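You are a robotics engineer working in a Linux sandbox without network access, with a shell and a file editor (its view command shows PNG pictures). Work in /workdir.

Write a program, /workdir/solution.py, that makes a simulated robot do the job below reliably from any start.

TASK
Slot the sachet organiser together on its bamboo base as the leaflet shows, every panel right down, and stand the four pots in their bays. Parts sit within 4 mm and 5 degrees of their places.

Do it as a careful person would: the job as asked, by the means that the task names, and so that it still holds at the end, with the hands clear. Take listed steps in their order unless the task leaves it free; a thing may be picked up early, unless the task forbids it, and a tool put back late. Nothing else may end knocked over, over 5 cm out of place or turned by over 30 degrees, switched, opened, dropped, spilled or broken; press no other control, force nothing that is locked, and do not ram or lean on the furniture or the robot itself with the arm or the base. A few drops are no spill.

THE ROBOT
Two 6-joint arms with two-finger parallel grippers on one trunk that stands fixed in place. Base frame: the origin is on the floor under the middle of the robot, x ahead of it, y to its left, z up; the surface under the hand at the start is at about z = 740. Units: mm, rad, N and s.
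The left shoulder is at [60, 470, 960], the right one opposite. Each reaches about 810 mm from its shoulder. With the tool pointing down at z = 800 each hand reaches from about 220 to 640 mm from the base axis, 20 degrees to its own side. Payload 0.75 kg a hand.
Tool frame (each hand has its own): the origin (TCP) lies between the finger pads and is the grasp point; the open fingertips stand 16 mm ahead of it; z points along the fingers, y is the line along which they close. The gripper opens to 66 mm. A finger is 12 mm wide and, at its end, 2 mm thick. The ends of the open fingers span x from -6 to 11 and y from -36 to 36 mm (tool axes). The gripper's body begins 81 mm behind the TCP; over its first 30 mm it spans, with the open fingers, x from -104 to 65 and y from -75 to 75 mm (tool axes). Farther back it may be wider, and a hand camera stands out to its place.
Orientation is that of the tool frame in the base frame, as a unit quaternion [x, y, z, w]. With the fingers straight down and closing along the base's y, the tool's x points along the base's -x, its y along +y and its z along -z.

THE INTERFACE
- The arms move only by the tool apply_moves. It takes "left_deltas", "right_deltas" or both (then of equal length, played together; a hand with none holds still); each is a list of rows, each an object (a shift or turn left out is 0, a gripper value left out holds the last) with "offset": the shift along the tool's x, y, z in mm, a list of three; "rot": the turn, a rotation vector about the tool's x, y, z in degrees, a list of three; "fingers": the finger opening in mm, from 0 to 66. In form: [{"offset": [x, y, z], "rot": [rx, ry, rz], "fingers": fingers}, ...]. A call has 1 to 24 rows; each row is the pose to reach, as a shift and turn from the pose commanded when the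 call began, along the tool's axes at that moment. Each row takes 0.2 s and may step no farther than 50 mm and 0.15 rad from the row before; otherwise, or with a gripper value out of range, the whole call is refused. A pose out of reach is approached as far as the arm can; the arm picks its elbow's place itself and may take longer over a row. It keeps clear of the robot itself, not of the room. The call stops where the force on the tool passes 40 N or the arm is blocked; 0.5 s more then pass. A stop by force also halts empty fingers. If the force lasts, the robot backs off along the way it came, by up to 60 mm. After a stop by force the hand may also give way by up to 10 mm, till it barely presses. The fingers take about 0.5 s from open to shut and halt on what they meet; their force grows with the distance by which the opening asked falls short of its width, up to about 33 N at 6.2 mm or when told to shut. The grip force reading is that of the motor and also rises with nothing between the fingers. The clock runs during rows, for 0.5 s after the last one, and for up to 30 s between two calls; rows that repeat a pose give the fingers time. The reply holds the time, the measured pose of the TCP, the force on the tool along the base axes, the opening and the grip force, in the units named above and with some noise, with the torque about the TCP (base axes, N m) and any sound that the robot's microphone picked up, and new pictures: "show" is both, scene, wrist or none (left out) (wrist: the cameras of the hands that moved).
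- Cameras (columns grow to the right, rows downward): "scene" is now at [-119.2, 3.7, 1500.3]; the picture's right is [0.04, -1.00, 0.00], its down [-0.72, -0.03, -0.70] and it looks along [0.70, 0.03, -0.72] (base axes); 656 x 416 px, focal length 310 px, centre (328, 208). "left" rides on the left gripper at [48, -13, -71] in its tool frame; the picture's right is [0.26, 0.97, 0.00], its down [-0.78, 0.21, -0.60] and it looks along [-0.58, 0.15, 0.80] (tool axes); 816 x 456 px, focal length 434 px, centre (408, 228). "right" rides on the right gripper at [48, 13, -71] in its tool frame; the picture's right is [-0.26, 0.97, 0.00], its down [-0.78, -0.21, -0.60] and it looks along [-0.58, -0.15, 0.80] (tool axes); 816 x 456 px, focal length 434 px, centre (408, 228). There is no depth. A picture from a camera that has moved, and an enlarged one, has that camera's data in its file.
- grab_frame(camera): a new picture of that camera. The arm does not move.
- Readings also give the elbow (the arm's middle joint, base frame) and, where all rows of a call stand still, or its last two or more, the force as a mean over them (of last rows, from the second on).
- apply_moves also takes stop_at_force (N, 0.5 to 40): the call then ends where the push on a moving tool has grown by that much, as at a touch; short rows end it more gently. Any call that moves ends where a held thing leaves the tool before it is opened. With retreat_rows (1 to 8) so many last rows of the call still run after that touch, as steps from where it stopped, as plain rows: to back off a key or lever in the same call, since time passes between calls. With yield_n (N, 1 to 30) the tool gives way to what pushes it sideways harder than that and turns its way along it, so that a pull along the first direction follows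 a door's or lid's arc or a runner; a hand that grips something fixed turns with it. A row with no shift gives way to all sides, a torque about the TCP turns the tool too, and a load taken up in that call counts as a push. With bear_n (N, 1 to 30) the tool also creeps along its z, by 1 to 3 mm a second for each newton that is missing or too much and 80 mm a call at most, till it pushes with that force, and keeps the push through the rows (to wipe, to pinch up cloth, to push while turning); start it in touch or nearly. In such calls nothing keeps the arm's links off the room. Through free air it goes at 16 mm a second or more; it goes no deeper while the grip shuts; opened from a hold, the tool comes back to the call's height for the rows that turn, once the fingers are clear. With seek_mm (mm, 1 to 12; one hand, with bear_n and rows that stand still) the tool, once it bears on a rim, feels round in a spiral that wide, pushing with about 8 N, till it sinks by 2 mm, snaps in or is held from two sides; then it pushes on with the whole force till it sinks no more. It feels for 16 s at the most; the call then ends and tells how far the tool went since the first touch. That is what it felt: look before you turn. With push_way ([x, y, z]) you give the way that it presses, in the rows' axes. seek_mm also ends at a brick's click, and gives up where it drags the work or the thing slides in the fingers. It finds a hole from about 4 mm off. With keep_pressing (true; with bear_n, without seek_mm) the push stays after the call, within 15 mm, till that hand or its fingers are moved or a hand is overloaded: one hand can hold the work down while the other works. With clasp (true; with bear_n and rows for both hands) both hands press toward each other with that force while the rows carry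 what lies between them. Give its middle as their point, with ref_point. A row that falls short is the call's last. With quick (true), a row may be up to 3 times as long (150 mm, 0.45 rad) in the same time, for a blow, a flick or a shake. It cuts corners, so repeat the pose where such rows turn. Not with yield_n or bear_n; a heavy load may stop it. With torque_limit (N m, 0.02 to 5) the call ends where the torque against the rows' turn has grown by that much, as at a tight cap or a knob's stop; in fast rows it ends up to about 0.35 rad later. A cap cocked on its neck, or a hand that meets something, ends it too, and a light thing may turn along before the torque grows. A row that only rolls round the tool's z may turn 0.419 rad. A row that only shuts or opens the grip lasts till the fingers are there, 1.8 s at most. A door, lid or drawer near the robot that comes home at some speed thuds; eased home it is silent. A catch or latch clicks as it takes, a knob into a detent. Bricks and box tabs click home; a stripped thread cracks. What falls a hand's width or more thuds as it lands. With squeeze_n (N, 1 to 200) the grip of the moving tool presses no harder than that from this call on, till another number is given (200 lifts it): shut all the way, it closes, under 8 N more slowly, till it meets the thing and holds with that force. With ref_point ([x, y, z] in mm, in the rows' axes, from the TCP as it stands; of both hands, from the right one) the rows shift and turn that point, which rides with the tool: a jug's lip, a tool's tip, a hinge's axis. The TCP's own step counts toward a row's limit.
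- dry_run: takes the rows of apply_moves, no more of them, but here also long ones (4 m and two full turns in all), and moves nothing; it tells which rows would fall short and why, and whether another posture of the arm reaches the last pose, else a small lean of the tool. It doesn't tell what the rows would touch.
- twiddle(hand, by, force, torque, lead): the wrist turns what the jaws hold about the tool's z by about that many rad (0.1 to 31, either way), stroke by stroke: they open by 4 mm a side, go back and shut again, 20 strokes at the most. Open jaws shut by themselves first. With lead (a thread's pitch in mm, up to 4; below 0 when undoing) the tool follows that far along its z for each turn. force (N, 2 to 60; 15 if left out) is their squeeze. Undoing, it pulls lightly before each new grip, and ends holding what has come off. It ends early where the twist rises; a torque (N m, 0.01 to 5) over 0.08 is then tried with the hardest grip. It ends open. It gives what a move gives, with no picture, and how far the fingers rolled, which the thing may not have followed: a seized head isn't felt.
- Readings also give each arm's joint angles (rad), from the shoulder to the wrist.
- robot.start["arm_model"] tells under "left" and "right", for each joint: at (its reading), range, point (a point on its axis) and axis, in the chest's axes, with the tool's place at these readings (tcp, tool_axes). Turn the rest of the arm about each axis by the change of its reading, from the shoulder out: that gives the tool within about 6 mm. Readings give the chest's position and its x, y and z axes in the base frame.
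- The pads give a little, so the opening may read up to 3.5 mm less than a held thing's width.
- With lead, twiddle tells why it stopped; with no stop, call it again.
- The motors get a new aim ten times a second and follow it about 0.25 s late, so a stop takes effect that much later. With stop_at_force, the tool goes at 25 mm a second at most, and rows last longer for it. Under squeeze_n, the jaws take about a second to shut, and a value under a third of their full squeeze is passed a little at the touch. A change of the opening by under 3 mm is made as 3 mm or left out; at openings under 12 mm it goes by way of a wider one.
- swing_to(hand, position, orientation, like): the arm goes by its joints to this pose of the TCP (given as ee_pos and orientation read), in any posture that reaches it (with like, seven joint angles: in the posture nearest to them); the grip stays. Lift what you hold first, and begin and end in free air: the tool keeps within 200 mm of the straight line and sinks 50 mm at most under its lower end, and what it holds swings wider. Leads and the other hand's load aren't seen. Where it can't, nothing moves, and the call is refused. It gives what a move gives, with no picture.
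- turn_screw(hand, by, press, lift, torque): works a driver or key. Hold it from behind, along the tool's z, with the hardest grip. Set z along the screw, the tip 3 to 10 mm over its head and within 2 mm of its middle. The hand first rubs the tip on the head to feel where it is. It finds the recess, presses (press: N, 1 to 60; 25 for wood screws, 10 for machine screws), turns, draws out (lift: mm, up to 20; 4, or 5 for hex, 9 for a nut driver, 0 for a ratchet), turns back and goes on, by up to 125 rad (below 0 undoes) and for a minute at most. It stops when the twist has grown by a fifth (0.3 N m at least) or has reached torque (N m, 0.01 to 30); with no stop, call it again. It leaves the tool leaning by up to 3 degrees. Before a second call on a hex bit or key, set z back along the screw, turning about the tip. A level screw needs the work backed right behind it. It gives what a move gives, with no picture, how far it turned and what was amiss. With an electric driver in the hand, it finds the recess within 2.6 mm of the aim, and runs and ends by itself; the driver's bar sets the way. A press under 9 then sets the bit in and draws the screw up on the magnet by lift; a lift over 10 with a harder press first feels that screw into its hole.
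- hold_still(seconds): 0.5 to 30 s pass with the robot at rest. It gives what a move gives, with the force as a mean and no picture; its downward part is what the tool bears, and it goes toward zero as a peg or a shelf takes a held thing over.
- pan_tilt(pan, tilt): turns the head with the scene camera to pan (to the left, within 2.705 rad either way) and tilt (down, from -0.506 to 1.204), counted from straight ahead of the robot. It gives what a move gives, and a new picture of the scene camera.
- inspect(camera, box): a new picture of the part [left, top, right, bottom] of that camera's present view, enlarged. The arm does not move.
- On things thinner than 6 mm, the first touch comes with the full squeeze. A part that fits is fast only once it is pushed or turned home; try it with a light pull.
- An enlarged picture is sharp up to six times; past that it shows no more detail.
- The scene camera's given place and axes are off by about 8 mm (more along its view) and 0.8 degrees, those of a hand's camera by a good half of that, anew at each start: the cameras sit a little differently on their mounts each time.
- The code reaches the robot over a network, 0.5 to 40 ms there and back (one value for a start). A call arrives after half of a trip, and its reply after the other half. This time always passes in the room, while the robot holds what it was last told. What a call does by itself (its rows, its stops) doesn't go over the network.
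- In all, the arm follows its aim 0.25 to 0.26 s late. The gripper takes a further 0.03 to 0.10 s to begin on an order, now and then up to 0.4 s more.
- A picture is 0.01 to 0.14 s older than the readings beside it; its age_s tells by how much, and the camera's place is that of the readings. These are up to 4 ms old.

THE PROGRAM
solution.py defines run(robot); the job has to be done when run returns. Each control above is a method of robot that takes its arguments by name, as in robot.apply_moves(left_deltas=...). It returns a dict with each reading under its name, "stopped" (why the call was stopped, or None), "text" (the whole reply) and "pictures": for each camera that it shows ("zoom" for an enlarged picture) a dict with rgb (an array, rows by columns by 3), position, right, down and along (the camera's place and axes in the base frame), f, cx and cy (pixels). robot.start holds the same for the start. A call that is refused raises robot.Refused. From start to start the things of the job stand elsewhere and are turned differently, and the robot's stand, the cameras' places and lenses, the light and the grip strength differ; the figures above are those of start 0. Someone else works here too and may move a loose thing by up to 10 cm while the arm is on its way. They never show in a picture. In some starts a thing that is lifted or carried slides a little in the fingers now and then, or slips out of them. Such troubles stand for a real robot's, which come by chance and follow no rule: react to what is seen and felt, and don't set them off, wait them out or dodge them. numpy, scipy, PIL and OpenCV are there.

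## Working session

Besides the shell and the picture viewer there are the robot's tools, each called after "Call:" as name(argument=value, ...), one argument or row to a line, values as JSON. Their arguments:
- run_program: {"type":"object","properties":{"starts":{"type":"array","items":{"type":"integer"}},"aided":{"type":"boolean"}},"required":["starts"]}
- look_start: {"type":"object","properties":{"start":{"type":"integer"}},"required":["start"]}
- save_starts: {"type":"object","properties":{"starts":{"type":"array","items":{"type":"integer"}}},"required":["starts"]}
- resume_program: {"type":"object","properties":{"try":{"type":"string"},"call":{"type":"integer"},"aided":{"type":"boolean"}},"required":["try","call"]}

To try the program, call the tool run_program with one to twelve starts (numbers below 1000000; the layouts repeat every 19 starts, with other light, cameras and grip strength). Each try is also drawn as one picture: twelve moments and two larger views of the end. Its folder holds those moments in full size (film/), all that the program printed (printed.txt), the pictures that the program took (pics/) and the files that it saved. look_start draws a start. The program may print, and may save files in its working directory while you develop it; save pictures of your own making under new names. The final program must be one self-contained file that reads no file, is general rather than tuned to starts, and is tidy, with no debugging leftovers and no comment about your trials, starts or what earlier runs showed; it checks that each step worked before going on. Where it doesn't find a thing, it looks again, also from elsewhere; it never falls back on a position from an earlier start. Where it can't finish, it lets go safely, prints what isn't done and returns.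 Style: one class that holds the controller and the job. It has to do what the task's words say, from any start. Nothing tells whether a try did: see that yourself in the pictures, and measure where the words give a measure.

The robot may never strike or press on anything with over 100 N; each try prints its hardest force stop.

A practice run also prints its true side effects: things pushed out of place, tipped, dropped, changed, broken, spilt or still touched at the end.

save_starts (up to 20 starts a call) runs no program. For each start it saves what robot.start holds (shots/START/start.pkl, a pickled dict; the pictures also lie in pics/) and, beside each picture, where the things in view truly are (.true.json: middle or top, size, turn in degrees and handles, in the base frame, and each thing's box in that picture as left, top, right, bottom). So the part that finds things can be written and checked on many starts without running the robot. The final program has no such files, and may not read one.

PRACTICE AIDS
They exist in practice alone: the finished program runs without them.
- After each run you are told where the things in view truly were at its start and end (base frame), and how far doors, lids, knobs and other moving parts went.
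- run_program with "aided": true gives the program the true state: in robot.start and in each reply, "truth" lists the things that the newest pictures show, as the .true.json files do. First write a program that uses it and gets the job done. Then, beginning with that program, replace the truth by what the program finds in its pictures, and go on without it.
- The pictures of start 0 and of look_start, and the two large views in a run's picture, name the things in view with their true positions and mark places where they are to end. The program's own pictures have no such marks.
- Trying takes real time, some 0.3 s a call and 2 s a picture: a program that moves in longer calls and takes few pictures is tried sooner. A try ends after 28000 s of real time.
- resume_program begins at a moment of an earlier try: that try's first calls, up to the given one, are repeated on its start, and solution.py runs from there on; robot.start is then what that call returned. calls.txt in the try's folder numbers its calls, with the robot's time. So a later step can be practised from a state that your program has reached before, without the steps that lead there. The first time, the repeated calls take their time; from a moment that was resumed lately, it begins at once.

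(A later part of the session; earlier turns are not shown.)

```bash
cd /workdir; ls; wc -l src/*; cat mk.py; cat devrun.py
```

```text
__pycache__
an1.py
cal.pkl
cfg.json
dev.py
devrun.py
dump.py
ev.py
kin.py
lay.py
lib0.py
mk.py
mont.py
ovm.py
pics
plot.py
rect.py
runs
shots
solution.py
src
start0
t1.py
t10.py
t11.py
t12.py
t13.py
t14.py
t15.py
t16.py
t17.py
t18.py
t19.py
t2.py
t20.py
t21.py
t22.py
t23.py
t24.py
t25.py
t26.py
t27.py
t28.py
t29.py
t3.py
t30.py
t31.py
t32.py
t33.py
t34.py
t35.py
t36.py
t4.py
t5.py
t6.out
t6.py
t7.py
t8.py
t9.py
tab.py
w0.py
w1.py
w2.py
x1.py
x2.py
x3.py
x4.py
   86 src/a_head.py
   85 src/b_geom.py
  176 src/c_shapes.py
  206 src/d_fit.py
  178 src/e_arm.py
  200 src/f_look.py
   77 src/g_path.py
  167 src/h_plan.py
  240 src/i_move.py
  153 src/j_fallen.py
   97 src/k_relay.py
  116 src/z_job.py
 1781 total
import sys,json
from dev import build
json.dump(dict(a.split('=') for a in sys.argv[2:]),open('/workdir/cfg.json','w'))
open('/workdir/solution.py','w').write(build()+(open('/workdir/devrun.py').read()+open(sys.argv[1]).read() if len(sys.argv)>1 else ''))

# ---------------------------------------------------------------- development wrapper
import sys, os, pickle, time, json, traceback
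sys.path.insert(0,'/workdir')
from dev import draw
from PIL import Image
np.set_printoptions(precision=1,suppress=True,linewidth=200)
CFG=json.load(open('/workdir/cfg.json'))
class Proxy:
    def __init__(s,robot): s._r=robot; s.start=robot.start; s.Refused=robot.Refused; s.n=0; s.truth=robot.start.get('truth'); s.log=[]; s.t=robot.start.get('time_s',0)
    def __getattr__(s,k):
        f=getattr(s._r,k)
        def g(**kw):
            r=f(**kw); s.n+=1; s.t=r.get('time_s',s.t)
            if r.get('truth'): s.truth=r['truth']
            s.log.append((s.n,k,kw,{a:b for a,b in r.items() if a not in('pictures',)}))
            return r
        return g
class Pk(pickle.Pickler):
    def reducer_override(s,o):
        if type(o).__name__=='Record' and not isinstance(o,type): return (mkrec,(),dict(vars(o)))
        return NotImplemented
import dev
dev.Record=Record; mkrec=dev.mkrec
class Dev(Organiser):
    nfit=0; tag=''
    def say(s,*a):
        with open('log.txt','a') as f: print('[%d %.0fs]'%(s.robot.n,s.robot.t),*a,file=f)
    def fit(s,views,things,free,guesses=24):
        r=super().fit(views,things,free,guesses); s.nfit+=1; s.last=r
        if s.tag and hasattr(r,'groups'):
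            os.makedirs('ov',exist_ok=True)
            for k,v in enumerate(views): Image.fromarray(draw(s,v,r)).save('ov/%04d_%03d_%s_%s.jpg'%(s.robot.n,s.nfit,s.tag,v.camera.name),quality=88)
        return r
    def shares(s,r): return ' '.join('%s %.2f/%d'%(t.name.replace(' ','_'),v.share,v.count) for t,v in r.seen.items() if v.count)
    def save(s,name):
        d={k:v for k,v in vars(s).items() if k not in('robot','last')}; d['reading']={k:v for k,v in s.reading.items() if k!='pictures'}
        with open('ck_%s.pkl'%name,'wb') as f: Pk(f).dump((s.robot.n,d))
        s.say('checkpoint',name)
    @classmethod
    def make(cls,robot):
        p=Proxy(robot)
        if not CFG.get('resume'): return cls(p)
        s=cls.__new__(cls); p.n,d=pickle.load(open(CFG['resume'],'rb')); vars(s).update(d); s.robot=p; return s
def run(robot):
    s=Test.make(robot)
    try: s.go()
    except Exception as e:
        s.say(traceback.format_exc()); s.save('end'); print('EXC',repr(e),'after',getattr(s,'stage',[''])[-1:])
    pickle.dump(s.robot.log,open('calls.pkl','wb'))
```

```bash
cd /workdir; cat src/a_head.py src/b_geom.py src/c_shapes.py
```

```text
"""Slots the sachet organiser together on its bamboo base and stands the four pots in their bays.

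The program keeps a model of the table and the parts and fits its edges to the pictures. The same
fits calibrate the arms, whose readings are some degrees off. The base is drawn to where both arms
reach it, and every part is aligned over its place by two cameras before it is lowered.
Lengths are in mm, poses are 4 x 4 matrices, and a twist is (shift, rotation vector).
"""
from contextlib import suppress
from itertools import combinations, product, takewhile
from types import SimpleNamespace

import cv2
import numpy as np
from scipy.optimize import least_squares
from scipy.spatial import ConvexHull, KDTree
from scipy.spatial.transform import Rotation


class Record(SimpleNamespace):
    """Named fields; two records are the same only if they are one object."""

    __eq__, __ne__, __hash__ = object.__eq__, object.__ne__, object.__hash__


HANDS = ("left", "right")
OTHER = {"left": "right", "right": "left"}
SIDE = {"left": 1, "right": -1}
TABLE_Z = 740.0
TABLE_SIZE = (700.0, 1200.0, 25.0)

# The parts. A panel's x runs along it, y through it and z up from the edge that rests on the base.
PITCH = 62.0
PANEL = 4.0
BASE_SIZE = (296.0, 168.0, 18.0)
GROOVE = (4.9, 111.0)
TAB = (110.0, 14.0, 3.0)
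TAB_CORNER = np.array([TAB[0] / 2 - TAB[2], 0, -TAB[1]])
SLOT = (5.3, 2.4, 4.0)
DIVIDER = Record(length=152.0, front=40.0, back=97.0)
WALL_LENGTH = 276.0
WALLS = {"tall": (92.0, PITCH), "low": (69.0, 0.0), "notched": (46.0, -PITCH)}
NOTCH = (31.0, 22.0, 11.0)
POT = Record(width=55.0, height=118.0, radius=5.0, taper=0.965, label=104.0)
POT_COLOURS = ("yellow", "green", "blue", "red")
DIVIDER_HOLDER = Record(size=(190.0, 130.0, 18.0), pitch=38.0)
WALL_HOLDER = Record(size=(125.0, 290.0, 16.0), depth=12.0, slots={"notched": -40.0, "tall": 0.0, "low": 40.0})

# Colours as (log R/G, log B/G) in neutral light.
CHROMA = {"table": (-0.12, 0.06), "grey": (0.0, -0.01), "bamboo": (0.28, -0.48), "red": (0.8, -0.08),
          "green": (-0.43, -0.35), "blue": (-0.33, 0.56), "yellow": (0.22, -0.8)}

# The gripper's fingers in the tool frame, for the finger on the +y side with its pad at y = 0.
FINGER_EDGES = (((4.5, 0, 16), (-4.5, 0, 16)), ((-4.83, -0.13, 16), (-19.1, 3.87, -24)),
                ((4.83, 1.7, 16), (10.91, 14.94, -14)))
FINGER_HULLS = (((5, 0, 16), (-5, 0, 16), (5, 2, 16), (-5, 2, 16), (-28, 6, -50), (16, 5, -40), (16, 27, -40),
                 (-22, 27, -45)),
                ((16, 5, -37), (16, 30, -38), (24, 5, -48), (24, 35, -46), (24, 35, -58), (24, 6, -58),
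                 (-26, 33, -52), (-28, 6, -50), (14, 8, -78), (14, 38, -78), (-29, 8, -78), (-26, 38, -78)))
HAND_BOXES = (((-36, 24), (-77, 77), (-112, -78)), ((-32, 30), (-36, 36), (-215, -110)),
              ((20, 64), (-28, 28), (-105, -72)), ((-106, -30), (-28, 28), (-140, -90)))
ARM_RADIUS = 32.0

# The arms: the wrist's reach from the shoulder, and the angles by which the joints sag and lag.
FULL_REACH, PLANNED_REACH, EASY_REACH, MIN_REACH = 603.0, 595.0, 560.0, 170.0
SAG_PER_LEVER = np.array([0, 3.9, 3.8, 4.5, 2.2, 0]) * 1e-5
FRICTION = np.array([5, 1.4, 5.5, 2.2, 2.2, 4.5]) * 1e-3
FRICTION_PER_LEVER = np.array([0, 2.3, 1, 1, 1, 0]) * 1e-5
REVERSAL = 2.5e-3
ARM_ERROR_MEAN = np.r_[np.zeros(6), 3.7, 0, -1, np.zeros(9)]
ARM_ERROR_SPREAD = np.r_[np.full(6, 0.03), 0.7, 0.7, 1.5, np.full(3, 0.005), 12, 10, 3, 0.005, 0.005, 0.012]
OPEN = 66.0
FINGERTIP = 16.0
HOVER = 16.0
MISHAPS = 14
UP = np.array([0.0, 0.0, 1.0])

# What the fingers close on: a panel's faces, a pot, or the land between two grooves or slots.
FACE_GRIP = Record(width=PANEL, opening=20.0)
POT_GRIP = Record(width=POT.width, opening=OPEN)
LAND_GRIP = Record(width=PITCH - GROOVE[0], opening=PITCH - 2)


class Trouble(Exception):
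    """A step did not work."""



def pose(x=0.0, y=0.0, z=0.0, yaw=0.0, pitch=0.0, roll=0.0):
    """A pose from a place and turns about z, then y, then x, in degrees."""
    T = np.eye(4)
    T[:3, :3] = Rotation.from_euler("ZYX", [yaw, pitch, roll], degrees=True).as_matrix()
    T[:3, 3] = x, y, z
    return T


def downward(x=0.0, y=0.0, z=0.0, yaw=0.0, tilt=0.0):
    """A tool pose with the fingers down, tilted toward the heading yaw, and the camera behind them."""
    return pose(x, y, z, yaw, 180 - tilt)


def from_twist(twist):
    T = np.eye(4)
    T[:3, :3] = Rotation.from_rotvec(twist[3:]).as_matrix()
    T[:3, 3] = twist[:3]
    return T


def to_twist(T):
    return np.r_[T[:3, 3], Rotation.from_matrix(T[:3, :3]).as_rotvec()]


def inverse(T):
    out = np.eye(4)
    out[:3, :3] = T[:3, :3].T
    out[:3, 3] = -T[:3, :3].T @ T[:3, 3]
    return out


def transform(T, points):
    return np.asarray(points, float) @ T[:3, :3].T + T[:3, 3]


def shifted(T, shift):
    """The pose T moved along the world's axes."""
    out = T.copy()
    out[:3, 3] += shift
    return out


def between(A, B, share):
    """The pose that lies this share of the way from A to B."""
    return A @ from_twist(share * to_twist(inverse(A) @ B))


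def heading(T):
    return bearing(T[:, 0])


def bearing(direction):
    return np.degrees(np.arctan2(direction[1], direction[0]))


def spread(x=0.0, y=0.0, z=0.0, roll=0.0, pitch=0.0, yaw=0.0):
    """Twists of one standard deviation, as columns; angles in degrees."""
    sigma = np.r_[x, y, z, np.radians([roll, pitch, yaw])]
    return np.diag(sigma)[:, sigma > 0]


def rectangle(length, width, radius=0.0, centre=(0.0, 0.0)):
    """An anticlockwise outline, with rounded corners if a radius is given."""
    points = []
    for k, (sx, sy) in enumerate(((1, 1), (-1, 1), (-1, -1), (1, -1))):
        for a in np.radians(90 * k + np.linspace(0, 90, 7 if radius else 1)):
            points.append((sx * (length / 2 - radius) + radius * np.cos(a),
                           sy * (width / 2 - radius) + radius * np.sin(a)))
    return np.array(points) + centre

def hinge(axis, angle, point=np.zeros(3)):
    """A turn about an axis through a point."""
    K = np.array([[0, -axis[2], axis[1]], [axis[2], 0, -axis[0]], [-axis[1], axis[0], 0]])
    T = np.eye(4)
    T[:3, :3] += np.sin(angle) * K + (1 - np.cos(angle)) * K @ K
    T[:3, 3] = point - T[:3, :3] @ point
    return T


def angle_about(axis, a, b):
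    """The turn about the axis that takes direction a toward direction b."""
    return np.arctan2(np.linalg.det([axis, a, b]), a @ b - (a @ axis) * (b @ axis))



class Organiser:
    """The controller and the job."""

    def __init__(self, robot):
        self.robot = robot
        self.random = np.random.default_rng(0)
        self.reading = {}
        self.head = self.new_camera("scene", None)
        self.hands = {name: self.new_hand(name) for name in HANDS}
        self.left, self.right = self.hands.values()
        self.take_reading(robot.start)
        self.things, self.prepared, self.arranged = [], False, False
        self.table = self.node("table", pose(600, 0, TABLE_Z), None, self.block_shape(TABLE_SIZE, "table"))
        grooves = [rectangle(*GROOVE, 0, (k * PITCH, 0)) for k in range(-2, 3)]
        self.base = self.board("base", BASE_SIZE, "bamboo", grooves)
        self.divider_holder = self.board("divider holder", DIVIDER_HOLDER.size, "grey")
        self.wall_holder = self.board("wall holder", WALL_HOLDER.size, "grey")
        self.dividers = [self.node("divider", pose(k * DIVIDER_HOLDER.pitch, yaw=90), self.divider_holder,
                                   self.divider_shape()) for k in range(2, -3, -1)]
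        self.walls = [self.node(kind + " wall", pose(WALL_HOLDER.slots[kind], 0, -WALL_HOLDER.depth, 90),
                                self.wall_holder, self.wall_shape(kind)) for kind in WALLS]
        self.pots = [self.node(colour + " pot", pose(z=TABLE_Z), None, self.pot_shape(colour))
                     for colour in POT_COLOURS]
        self.parts = [*self.dividers, *self.walls, *self.pots]

    def board(self, name, size, colour, grooves=()):
        return self.node(name, pose(z=TABLE_Z + size[2], yaw=-90), None, self.block_shape(size, colour, grooves))

    # ------------------------------------------------------------------ shapes

    @staticmethod
    def edge(a, b, inner, outer, marking=False, step=1.0):
        """Samples of the edge from a to b between two faces with the given normals."""
        a, b = np.array(a, float), np.array(b, float)
        length = np.linalg.norm(b - a)
        count = max(1, int((length - 1.6) / step))
        along = 0.5 + (np.arange(count) - (count - 1) / 2) * step / length
        row = np.r_[(b - a) / length, inner, outer, marking]
        return np.c_[a + along[:, None] * (b - a), np.tile(row, (count, 1))]

    def rim(self, outline, z, up, marking=False, shortest=3.0):
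        """The edges round a flat face whose material lies on the left of the outline."""
        edges = []
        for a, b in zip(outline, np.roll(outline, -1, axis=0)):
            d = b - a
            if np.hypot(*d) >= shortest:
                side = np.array([d[1], -d[0], 0]) / np.hypot(*d)
                edges.append(self.edge([*a, z], [*b, z], [0, 0, up], side, marking))
        return edges

    def posts(self, outline, low, high, taper=1.0):
        """The upright edges of a prism whose foot is smaller by the factor taper."""
        d = np.roll(outline, -1, axis=0) - outline
        side = np.c_[d[:, 1], -d[:, 0], np.zeros(len(d))] / np.hypot(*d.T)[:, None]
        return [self.edge([*p * taper, low], [*p, high], side[k - 1], side[k]) for k, p in enumerate(outline)]

    @staticmethod
    def skin(outline, raster, low, high):
        """Points 4 mm apart on all faces of a prism, each with its normal."""
        flat = np.argwhere(raster[4::8, 4::8])[:, ::-1] * 4 + 2 + outline.min(axis=0)
        faces = [np.c_[flat, np.tile([z, 0, 0, up], (len(flat), 1))] for z, up in ((low, -1), (high, 1))]
        for a, d in zip(outline, np.roll(outline, -1, axis=0) - outline):
            length = np.hypot(*d)
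            faces.append(np.reshape([[*a + d * s / length, z, d[1] / length, -d[0] / length, 0]
                                     for s in np.arange(2, length, 4) for z in np.arange(low + 2, high, 4)], (-1, 6)))
        return np.vstack(faces)

    def prism(self, outline, low, high, edges, colour, frame=np.eye(4)):
        """A shape: samples of its edges and faces, and a raster of its outline to tell what it hides."""
        corner = outline.min(axis=0)
        raster = np.zeros((np.ptp(outline, axis=0)[::-1] * 2 + 2).astype(int), np.uint8)
        cv2.fillPoly(raster, [np.round((outline - corner) * 2).astype(np.int32)], 1)
        e, skin, R = np.vstack(edges), self.skin(outline, raster, low, high), frame[:3, :3]
        corners = np.vstack([np.c_[outline, np.full(len(outline), z)] for z in (low, high)])
        return Record(points=transform(frame, e[:, :3]), tangent=e[:, 3:6] @ R.T, inner=e[:, 6:9] @ R.T,
                      outer=e[:, 9:12] @ R.T, marking=e[:, 12] > 0, colour=colour, frame=frame, raster=raster,
                      low=np.r_[corner, low], high=np.r_[outline.max(axis=0), high],
                      corners=transform(frame, corners), skin=skin[:, :3] @ R.T, normals=skin[:, 3:] @ R.T,
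                      middle=R @ skin[:, :3].mean(axis=0))

    def panel_shape(self, outline):
        outline = np.array(outline, float)
        edges = self.rim(outline, PANEL / 2, 1) + self.rim(outline, -PANEL / 2, -1)
        return self.prism(outline, -PANEL / 2, PANEL / 2, edges, "black", pose(roll=90))

    @staticmethod
    def divider_top(x):
        return DIVIDER.front + (DIVIDER.back - DIVIDER.front) * (x / DIVIDER.length + 0.5)

    def divider_shape(self):
        end, tab, depth, cut = DIVIDER.length / 2, TAB[0] / 2, TAB[1], TAB[2]
        half, flare, mouth = SLOT[0] / 2, SLOT[1], SLOT[2]
        top = self.divider_top
        outline = [(-end, 0), (-tab, 0), (-tab, cut - depth), (cut - tab, -depth), (tab - cut, -depth),
                   (tab, cut - depth), (tab, 0), (end, 0), (end, top(end))]
        for height, x in WALLS.values():
            floor = height / 2 - 0.5
            outline += [(x + half + flare, top(x + half + flare)), (x + half, top(x + half) - mouth),
                        (x + half, floor), (x - half, floor),
                        (x - half, top(x - half) - mouth), (x - half - flare, top(x - half - flare))]
        return self.panel_shape(outline + [(-end, top(-end))])

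    def wall_shape(self, kind):
        end, height = WALL_LENGTH / 2, WALLS[kind][0]
        half, flare, mouth = SLOT[0] / 2, SLOT[1], SLOT[2]
        outline = [(-end, 0)]
        for x in np.arange(-2, 3) * PITCH:
            outline += [(x - half - flare, 0), (x - half, mouth), (x - half, height / 2 + 0.5),
                        (x + half, height / 2 + 0.5), (x + half, mouth), (x + half + flare, 0)]
        outline += [(end, 0), (end, height)]
        if kind == "notched":
            width, depth, radius = NOTCH
            for x in np.arange(1.5, -2, -1) * PITCH:
                round_end = rectangle(width, 2 * depth, radius, (x, height))[:13:-1]
                outline += [(x + width / 2, height), *round_end, (x - width / 2, height)]
        return self.panel_shape(outline + [(-end, height)])

    def block_shape(self, size, colour, grooves=()):
        """A board whose origin is the middle of its top."""
        outline = rectangle(*size[:2])
        edges = self.rim(outline, 0, 1, marking=colour != "grey")
        if colour != "table":
            edges += self.posts(outline, -size[2], 0) + self.rim(outline, -size[2], -1)
        for groove in grooves:
            edges += self.rim(groove[::-1], 0, 1, marking=True)
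        return self.prism(outline, -size[2], 0, edges, colour)

    def pot_shape(self, colour):
        outline = rectangle(POT.width, POT.width, POT.radius)
        edges = self.rim(outline, POT.height, 1) + self.rim(outline * POT.taper, 0, -1)
        edges += self.posts(outline, 4, POT.height - 2, POT.taper)
        return self.prism(outline, 0, POT.height, edges, colour)

    def finger_shape(self, side):
        """The outline of a fingertip as the hand's own camera sees it."""
        tip, inner, outer = np.array(FINGER_EDGES) * [1, side, 1]
        pad = [0, -side, 0]
        edges = [self.edge(*tip, pad, [0, 0, 1], True), self.edge(*inner, pad, [-1, 0, 0], True),
                 self.edge(*outer, [1, 0, 0], [0, side, 0], True)]
        return self.prism(rectangle(1, 1), 0, 0, edges, "black")

    # ------------------------------------------------------------------ the scene graph

    @staticmethod
    def node(name, T=np.eye(4), parent=None, shape=None):
        return Record(name=name, T=T.copy(), parent=parent, shape=shape, done=False)

    def place_of(self, node):
        return node.T if node.parent is None else self.place_of(node.parent) @ node.T

    def attach(self, node, parent):
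        """Makes a node ride on another one from where it now is."""
        T = self.place_of(node)
        node.parent, node.T = parent, T if parent is None else inverse(self.place_of(parent)) @ T

    def family(self, root):
        """The root and the parts that ride on it."""
        return [root] + [part for part in self.parts if part.parent is root]

    def outline_of(self, things):
        """Points along the things' edges, in the world."""
        return np.vstack([np.empty((0, 3))] + [transform(self.place_of(thing), thing.shape.points[::3])
                                               for thing in things])

    def surface_of(self, things):
        """Points on the things' edges and faces, in the world."""
        return np.vstack([self.outline_of(things)] + [transform(self.place_of(thing), thing.shape.skin)
                                                      for thing in things])

    @staticmethod
    def rides_on(node, ancestor):
        while node is not None and node is not ancestor:
            node = node.parent
        return node is not None
```

```bash
cd /workdir; cat src/d_fit.py src/e_arm.py
```

```text
    # ------------------------------------------------------------------ fitting the model to pictures

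    def as_view(self, picture, camera):
        rgb = cv2.GaussianBlur(np.asarray(picture["rgb"], np.float32), (0, 0), 0.7)
        view = Record(rgb=rgb, camera=camera, f=picture["f"], centre=np.array([picture["cx"], picture["cy"]]),
                      size=np.array(rgb.shape[1::-1]), extra=[])
        view.robot_depth = self.robot_depth(view)
        return view

    @staticmethod
    def camera_pose(picture):
        T = np.eye(4)
        T[:3, :3] = Rotation.from_matrix(np.array([picture[k] for k in ("right", "down", "along")]).T).as_matrix()
        T[:3, 3] = picture["position"]
        return T

    def project(self, view, points):
        """Pixels and depths of points in the world."""
        p = transform(inverse(self.place_of(view.camera)), points)
        depth = np.maximum(p[..., 2], 1.0)
        return view.centre + view.f * p[..., :2] / depth[..., None], depth

    def hidden_by(self, thing, eye, points):
        """Which of the points the thing hides from the eye."""
        shape = thing.shape
        to_local = inverse(self.place_of(thing) @ shape.frame)
        start, ray = transform(to_local, points), (eye - points) @ to_local[:3, :3].T
        ray = ray / np.linalg.norm(ray, axis=1)[:, None] + 1e-9
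        a, b = (shape.low + 0.1 - start) / ray, (shape.high - 0.1 - start) / ray
        enter, leave = np.maximum(np.minimum(a, b).max(axis=1), 1.2), np.maximum(a, b).min(axis=1)
        hidden = leave > enter
        if hidden.any():
            t = enter[hidden, None] + np.linspace(0.1, 0.9, 5) * (leave - enter)[hidden, None]
            cell = (start[hidden, None, :2] + t[..., None] * ray[hidden, None, :2] - shape.low[:2]) * 2 + 0.5
            hidden[hidden] = shape.raster[cell[..., 1].astype(int), cell[..., 0].astype(int)].sum(axis=1) > 1
        return hidden

    def visible_edges(self, view, thing):
        """The thing's edge samples that the view shows, with their outward normals in the picture."""
        shape, T = thing.shape, self.place_of(thing)
        eye = self.place_of(view.camera)[:3, 3]
        ray = shape.points - transform(inverse(T), eye)
        ray /= np.linalg.norm(ray, axis=1)[:, None]
        inner, outer = -(ray * shape.inner).sum(axis=1), -(ray * shape.outer).sum(axis=1)
        outline = (inner > 0) != (outer > 0)
        crease = (np.minimum(inner, outer) > 0.03) & (shape.colour == "black")
        points = transform(T, shape.points)
        pixel, depth = self.project(view, points)
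        keep = np.where(shape.marking, inner > 0, outline | crease) & (depth > 20)
        keep &= ((pixel > 4) & (pixel < view.size - 4)).all(axis=1)
        tangent = self.project(view, points + shape.tangent @ T[:3, :3].T)[0] - pixel
        scale = np.linalg.norm(tangent, axis=1) + 1e-9
        stride = np.maximum(1, np.round(5 / scale)).astype(int)
        index = np.flatnonzero(keep & (np.arange(len(keep)) % stride == 0) & (scale > 0.15 * view.f / depth))
        if thing.name != "finger":
            cell = pixel[index].astype(int)
            index = index[depth[index] < view.robot_depth[cell[:, 1], cell[:, 0]]]
            for other in self.things:
                if len(index) and (other is not thing or shape.colour == "black"):
                    index = index[~self.hidden_by(other, eye, points[index])]
        tangent = tangent[index] / scale[index, None]
        normal = np.c_[tangent[:, 1], -tangent[:, 0]]
        away = np.where((inner[index] > outer[index])[:, None] | shape.marking[index, None],
                        shape.outer[index], shape.inner[index])
        facing = np.where((inner[index] > outer[index])[:, None] | shape.marking[index, None],
                          shape.inner[index], shape.outer[index])
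        off_face = away - facing * (away * facing).sum(axis=1)[:, None]
        outward = self.project(view, points[index] + off_face @ T[:3, :3].T)[0] - pixel[index]
        normal *= np.sign((normal * outward).sum(axis=1))[:, None]
        return Record(thing=thing, view=view, points=points[index], pixel=pixel[index], depth=depth[index],
                      normal=normal, crease=~(outline | shape.marking)[index])

    @staticmethod
    def chroma(rgb):
        rgb = rgb + 8.0
        return np.log(np.stack([rgb[..., 0], rgb[..., 2]], axis=-1) / rgb[..., 1:2])

    def likeness(self, rgb, colour):
        """A measure that falls by about 1 or more across an outline from a thing of that colour."""
        if colour == "black":
            return -2.0 * np.log(rgb.mean(axis=-1) + 12)
        if colour == "bamboo":
            return (rgb[..., 0] - rgb[..., 2]) / 25
        chroma = self.chroma(rgb)
        if colour == "grey":
            return (chroma[..., 0] - chroma[..., 1]) / 0.15
        if colour == "table":
            return (chroma[..., 1] - chroma[..., 0]) / 0.3 + 2.0 * np.log(rgb.mean(axis=-1) + 12)
        return -np.linalg.norm(chroma - 1.5 * np.array(CHROMA[colour]), axis=-1) / 0.25

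    def find_edges(self, edges, reach, count=5):
        """For each sample, the likeliest edges in the picture along its normal: offsets and weights."""
        steps = np.arange(-reach - 4, reach + 5)
        line = edges.pixel[:, None] + steps[:, None] * edges.normal[:, None] - 0.5
        profile = 0
        for side in (-1.5, 0, 1.5):
            at = (line + side * edges.normal[:, None, ::-1] * [1, -1]).astype(np.float32)
            profile = profile + cv2.remap(edges.view.rgb, at, None, cv2.INTER_LINEAR,
                                          borderMode=cv2.BORDER_REPLICATE) / 3
        slope = np.linalg.norm(profile[:, 2:] - profile[:, :-2], axis=-1)[:, 2:-2]
        before, here, after = slope[:, :-2], slope[:, 1:-1], slope[:, 2:]
        like = self.likeness(profile, edges.thing.shape.colour)
        fall = like[:, 2:-6] - like[:, 6:-2]
        if edges.thing.shape.colour == "black":
            sense = np.clip(np.abs(fall), 0, 1) * np.where(edges.crease[:, None] | (fall < 0), 0.5, 1)
        else:
            sense = np.clip(fall, 0, 1)
        weight = sense * here ** 2 / (here ** 2 + 12 ** 2) * ((here > before) & (here >= after))
        offset = steps[4:-4] + 0.5 * (before - after) / np.minimum(before - 2 * here + after, -1e-6)
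        best = np.argsort(-weight * (1 - 0.3 * np.abs(steps[4:-4]) / reach), axis=1)[:, :count]
        return np.take_along_axis(offset, best, 1), np.take_along_axis(weight, best, 1)

    def edge_jacobian(self, edges, free):
        """How far each sample moves along its normal, in pixels, for each free twist."""
        view = edges.view
        R = self.place_of(view.camera)[:3, :3]
        inward = -((edges.pixel - view.centre) * edges.normal).sum(axis=1)
        gradient = np.c_[view.f * edges.normal, inward] / edges.depth[:, None] @ R.T
        blocks = []
        for node, basis in free:
            sign = self.rides_on(edges.thing, node) - self.rides_on(view.camera, node)
            T = self.place_of(node)
            moment = np.cross(edges.points - T[:3, 3], gradient)
            blocks.append(sign * np.c_[gradient @ T[:3, :3], moment @ T[:3, :3]] @ basis)
        return np.hstack(blocks)

    @staticmethod
    def settle_edges(jacobian, offset, weight, noise, share, guesses, total, widths):
        """Moves each guess to the nearest edges through narrowing windows; returns the best one."""
        unit = np.eye(len(total))
        for width in widths:
            variance = noise ** 2 + width ** 2
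            gap = offset - (guesses @ jacobian.T)[..., None]
            pull = weight * np.exp(-0.5 * gap ** 2 / variance[:, None])
            found = pull.sum(axis=2)
            target = (pull * gap).sum(axis=2) / (found + 1e-9)
            w = share * found / (found + 0.12) / variance
            information = (jacobian.T * w[:, None, :]) @ jacobian + unit
            score = (share * np.log1p(found / 0.12)).sum(axis=1) - 0.5 * ((guesses + total) ** 2).sum(axis=1)
            force = (w * target) @ jacobian - guesses - total
            guesses = guesses + np.linalg.solve(information, force[..., None])[..., 0]
        best = np.argmax(score)
        return guesses[best], information[best], score[best]

    def fit(self, views, things, free, guesses=24):
        """Moves the free nodes, each within its spread, until the things' edges lie on the pictures' edges.

        Returns for each thing the share and number of its samples that found an edge, and for
        each free node the covariance of its twist.
        """
        ends = np.cumsum([0] + [basis.shape[1] for _, basis in free])
        total, information, result = np.zeros(ends[-1]), np.eye(ends[-1]), Record(seen={}, cov={}, score=0.0)
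        for turn in range(3):
            groups = [self.visible_edges(view, thing) for view in views for thing in things + view.extra]
            groups = [g for g in groups if len(g.depth) > 3]
            if not groups:
                break
            for g in groups:
                g.jacobian = self.edge_jacobian(g, free)
                g.doubt = np.linalg.norm(g.jacobian, axis=1) * (1, 0.15, 0.04)[turn]
                g.offset, g.weight = self.find_edges(g, int(np.clip(3 * g.doubt.max(), 6, 110)))
                g.noise = np.hypot(0.55, 0.12 * g.view.f / g.depth)
                g.share = np.full(len(g.depth), min(1, 50 / len(g.depth)))
            jacobian, doubt, *data = (np.concatenate([getattr(g, key) for g in groups])
                                      for key in ("jacobian", "doubt", "offset", "weight", "noise", "share"))
            starts = self.random.normal(size=((guesses, guesses // 3 + 1, 1)[turn], ends[-1])) * (1, 0.15, 0)[turn]
            starts[0] = 0
            widths = [doubt * k for k in (0.5, 0.35, 0.25, 0.15, 0.1, 0.05, 0.02, 0, 0, 0)]
            step, information, result.score = self.settle_edges(jacobian, *data, starts, total, widths)
            total += step
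            for (node, basis), a, b in zip(free, ends, ends[1:]):
                node.T = node.T @ from_twist(basis @ step[a:b])
            for g in groups:
                gap = np.abs(g.offset - (g.jacobian @ step)[:, None])
                g.found = ((gap < 2 * g.noise[:, None]) & (g.weight > 0.15)).any(axis=1)
        result.groups = groups
        for thing in things + [thing for view in views for thing in view.extra]:
            found = np.concatenate([[]] + [g.found[~g.crease] for g in groups if g.thing is thing])
            result.seen[thing] = Record(share=found.mean() if len(found) else 0.0, count=len(found))
        covariance = np.linalg.inv(information)
        for (node, basis), a, b in zip(free, ends, ends[1:]):
            result.cov[node] = basis @ covariance[a:b, a:b] @ basis.T
        return result


    def robot_depth(self, view):
        """For each pixel, the depth beyond which the robot's own hands and arms hide things."""
        depth = np.full(view.size[::-1], 1e9, np.float32)
        hulls = []
        for hand in self.hands.values():
            tool = self.place_of(hand.tool)
            for side, part in product((1, -1), FINGER_HULLS):
                hulls.append(transform(tool, (np.array(part) + [0, hand.gap / 2, 0]) * [1, side, 1]))
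            if view.camera is not hand.camera:
                hulls += [transform(tool, list(product(*box))) for box in HAND_BOXES]
                cube = ARM_RADIUS * np.array(list(product((-1, 1), repeat=3)))
                hulls += [np.vstack([a + cube, b + cube]) for a, b in zip(hand.links, hand.links[1:])]
        for hull in hulls:
            pixel, distance = self.project(view, hull)
            if distance.max() > 1:
                mask = np.zeros(depth.shape, np.uint8)
                outline = cv2.convexHull(np.clip(pixel, -3e4, 3e4).astype(np.int32))
                cv2.fillConvexPoly(mask, outline, 1)
                cv2.polylines(mask, [outline], True, 1, 9)
                depth[mask > 0] = np.minimum(depth[mask > 0], distance.mean())
        return depth

    # ------------------------------------------------------------------ kinematics

    def new_hand(self, name):
        start = self.robot.start
        model = start["arm_model"][name]
        moving = [k for k, (low, high) in enumerate(model["range"]) if high > low]
        chest, home = pose(*start["chest position"]), pose(*model["tcp"])
        home[:3, :3] = Rotation.from_matrix(np.array(model["tool_axes"]).T).as_matrix()
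        axes = np.array(model["axis"])[moving]
        tool = self.node("tool")
        hand = Record(name=name, moving=moving, at=np.array(model["at"])[moving], home=chest @ home,
                      limits=np.array(model["range"])[moving], points=transform(chest, model["point"])[moving],
                      axes=axes / np.linalg.norm(axes, axis=1)[:, None], tool=tool,
                      camera=self.new_camera(name, tool), held=None, hold=None, correction=np.eye(4),
                      command=None, push=np.zeros(6), lag=np.zeros(6))
        read = pose(*start[name + "_ee_pos"])
        read[:3, :3] = Rotation.from_quat(start[name + "_orientation"]).as_matrix()
        hand.camera.T = inverse(read) @ hand.camera.T
        hand.wrist = transform(inverse(hand.home), hand.points[4])
        self.set_errors(hand, ARM_ERROR_MEAN)
        return hand

    @staticmethod
    def set_errors(hand, errors):
        """Takes an arm's calibration: its joints' zeros, its tool's offset and its mount's offset."""
        shoulder = pose(*hand.points[1])
        hand.zero, hand.tip = errors[:6], from_twist(errors[6:12])
        hand.mount = shoulder @ from_twist(errors[12:]) @ inverse(shoulder)
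        hand.shoulder = hand.points[1] + errors[12:15]

    @staticmethod
    def forward(hand, q):
        """The nominal tool pose at joint angles q, with the joints' places and axes."""
        T, points, axes = np.eye(4), [], []
        for axis, point, angle in zip(hand.axes, hand.points, q - hand.at):
            points.append(transform(T, point))
            axes.append(T[:3, :3] @ axis)
            T = T @ hinge(axis, angle, point)
        return T @ hand.home, np.array(points), np.array(axes)

    def jacobian(self, hand, q):
        T, points, axes = self.forward(hand, q)
        return np.vstack([np.cross(axes, T[:3, 3] - points).T, axes.T])

    def tool_at(self, hand, q):
        """Where the tool truly is when the joints read q."""
        return hand.correction @ hand.mount @ self.forward(hand, q + hand.zero)[0] @ hand.tip

    def joints_for(self, hand, T, reach=FULL_REACH):
        """The joint readings that truly put the tool at T, or None if it is out of reach."""
        T = inverse(hand.correction @ hand.mount) @ T @ inverse(hand.tip)
        a, (_, shoulder, elbow, _, home_wrist, _) = hand.axes, hand.points
        wrist = transform(T, hand.wrist) - shoulder
        upper, lower = elbow - shoulder, home_wrist - elbow
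        if not MIN_REACH < np.linalg.norm(wrist) < reach:
            return None
        bend = (wrist @ wrist - upper @ upper - lower @ lower) / (2 * np.linalg.norm(upper) * np.linalg.norm(lower))
        turn = np.zeros(6)
        turn[0] = angle_about(a[0], home_wrist - shoulder, wrist)
        home_bend = angle_about(a[2], upper, lower)
        turn[2] = np.sign(home_bend) * np.arccos(bend) - home_bend
        waist, forearm = hinge(a[0], turn[0])[:3, :3], hinge(a[2], turn[2])[:3, :3]
        turn[1] = angle_about(a[1], upper + forearm @ lower, waist.T @ wrist)
        rest = (waist @ hinge(a[1], turn[1])[:3, :3] @ forearm).T @ T[:3, :3] @ hand.home[:3, :3].T
        home_bend = angle_about(a[4], a[3], a[5])
        turn[4] = np.sign(home_bend) * np.arccos(np.clip(a[3] @ rest @ a[5], -1, 1)) - home_bend
        pitch = hinge(a[4], turn[4])[:3, :3]
        turn[3] = angle_about(a[3], pitch @ a[5], rest @ a[5])
        turn[5] = angle_about(a[5], a[4], (hinge(a[3], turn[3])[:3, :3] @ pitch).T @ rest @ a[4])
        q = (hand.at + turn - hand.zero + np.pi) % (2 * np.pi) - np.pi
        inside = ((q > hand.limits[:, 0] + 0.06) & (q < hand.limits[:, 1] - 0.06)).all()
        return q if inside and q[4] > 0.2 else None

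    def take_reading(self, reply):
        reply = self.reading = {**self.reading, "stopped": None, **reply}
        for name, hand in self.hands.items():
            q = np.array(reply[name + "_joint angles"])[hand.moving]
            miss = np.array(reply[name + "_ee_pos"]) - self.forward(hand, q)[0][:3, 3]
            slope = self.jacobian(hand, q)[:3]
            hand.q = q + slope.T @ np.linalg.solve(slope @ slope.T + 100 ** 2 * np.eye(3), miss)
            hand.gap = reply[name + "_finger_gap"]
            hand.tool.T = self.tool_at(hand, hand.q)
            hand.links = self.forward(hand, hand.q)[1][[1, 2, 4]]

    # ------------------------------------------------------------------ moving an arm

    def command_for(self, hand, q):
        """The pose to command so that the joints, which sag and lag, come to read q."""
        lever = self.jacobian(hand, q)[2]
        friction = FRICTION + FRICTION_PER_LEVER * np.abs(lever)
        return self.forward(hand, q + SAG_PER_LEVER * lever + friction * hand.lag + hand.push)[0]

    @staticmethod
    def relax(hand):
        """Lets the next move begin where the arm is, without the push that it may have had."""
        hand.aim, hand.lag, hand.push = hand.q, np.zeros(6), np.zeros(6)

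    def take_command(self, hand):
        """Makes the arm's commanded pose known again, by commanding the pose that it holds."""
        self.relax(hand)
        T = self.command_for(hand, hand.q)
        self.take_reading(self.robot.swing_to(hand=hand.name, position=T[:3, 3].tolist(),
                                              orientation=Rotation.from_matrix(T[:3, :3]).as_quat().tolist()))
        hand.command, hand.aim = T, hand.q

    def drive(self, hand, path, fingers=None):
        """Leads the joints through a path, one entry a row."""
        commands = []
        for q in path:
            hand.lag = np.clip(hand.lag + (q - hand.aim) / REVERSAL, -1, 1)
            hand.aim = q
            commands.append(self.command_for(hand, q))
        for first in range(0, len(commands), 24):
            rows = []
            for T in commands[first:first + 24]:
                twist = to_twist(inverse(hand.command) @ T)
                rows.append({"offset": twist[:3].tolist(), "rot": np.degrees(twist[3:]).tolist()})
                if fingers is not None:
                    rows[-1]["fingers"] = float(fingers)
            self.take_reading(self.robot.apply_moves(**{hand.name + "_deltas": rows}))
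            hand.command = T
            stopped = self.reading["stopped"]
            if stopped:
                self.take_command(hand)
                raise Trouble(f"the {hand.name} arm was stopped: {stopped}")

    def follow(self, hand, corners, pace, fingers=None):
        """Drives along straight joint moves between the corners, at most pace mm a row, easing in and out."""
        path = np.vstack([np.linspace(a, b, 8, endpoint=False) for a, b in zip(corners, corners[1:])] + corners[-1:])
        poses = [self.forward(hand, q)[0] for q in path]
        steps = np.array([to_twist(inverse(A) @ B) for A, B in zip(poses, poses[1:])])
        length = np.maximum(np.linalg.norm(steps[:, :3], axis=1), 330 * np.linalg.norm(steps[:, 3:], axis=1))
        length = np.r_[0, np.cumsum(length + 1e-6)]
        count = int(length[-1] / pace) + 3
        speed = np.minimum(3, np.minimum(np.arange(count) + 1, count - np.arange(count)))
        at = np.cumsum(speed) / speed.sum() * length[-1]
        self.drive(hand, np.array([np.interp(at, length, joint) for joint in path.T]).T, fingers)

    def reachable(self, hand, T):
        q = self.joints_for(hand, T)
        if q is None:
            raise Trouble(f"the {hand.name} hand cannot reach {T[:3, 3].round()}")
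        return q

    def glide(self, hand, *poses, pace=8.0, fingers=None):
        """Moves the tool along straight lines through the poses."""
        poses = [self.tool_at(hand, hand.aim), *poses]
        corners = [self.reachable(hand, between(A, B, share))
                   for A, B in zip(poses, poses[1:]) for share in (0.25, 0.5, 0.75, 1)]
        self.follow(hand, [hand.aim] + corners, pace, fingers)

    def settle(self, hand, T, tolerance=(3, 2, 3), points=((0, 0, 0),), tries=4):
        """Brings the tool to T in free air, until points that ride on it are within the tolerance.

        The tolerance holds along the fingers' pads, across them and upward. A joint that is asked for a
        tiny step sticks and then jumps too far. So the wrist is left as it is when nearly right, and
        the arm's joints make up for it by creeping.
        """
        goal, across = self.reachable(hand, T), T[:3, 1]
        scale = np.array([np.cross(across, [0, 0, 1]), across, [0, 0, 1]]).T / tolerance
        for _ in range(tries):
            levers = np.array(points) @ hand.tool.T[:3, :3].T
            misses = transform(T, points) - hand.tool.T[:3, 3] - levers
            step = goal - hand.q
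            if np.linalg.norm(misses @ scale, axis=1).max() < 1 and np.abs(step[3:]).max() < 0.014:
                break
            step[3:] *= np.abs(step[3:]) > 0.0055
            slope = self.jacobian(hand, hand.q)
            slope = slope[:3] + np.cross(slope[3:].T, levers.mean(axis=0)).T
            step[:3] = np.linalg.solve(slope[:, :3], misses.mean(axis=0) - slope[:, 3:] @ step[3:])
            hand.aim, hand.lag = hand.q, np.zeros(6)
            self.drive(hand, [hand.q + step] * (3 if np.abs(step).max() > 2 * REVERSAL else 6))
            hand.push = np.clip(hand.push + 0.5 * (hand.aim - hand.q), -0.012, 0.012)
        self.relax(hand)

    def set_fingers(self, hand, opening):
        self.drive(hand, [hand.aim] * 4, opening)
```

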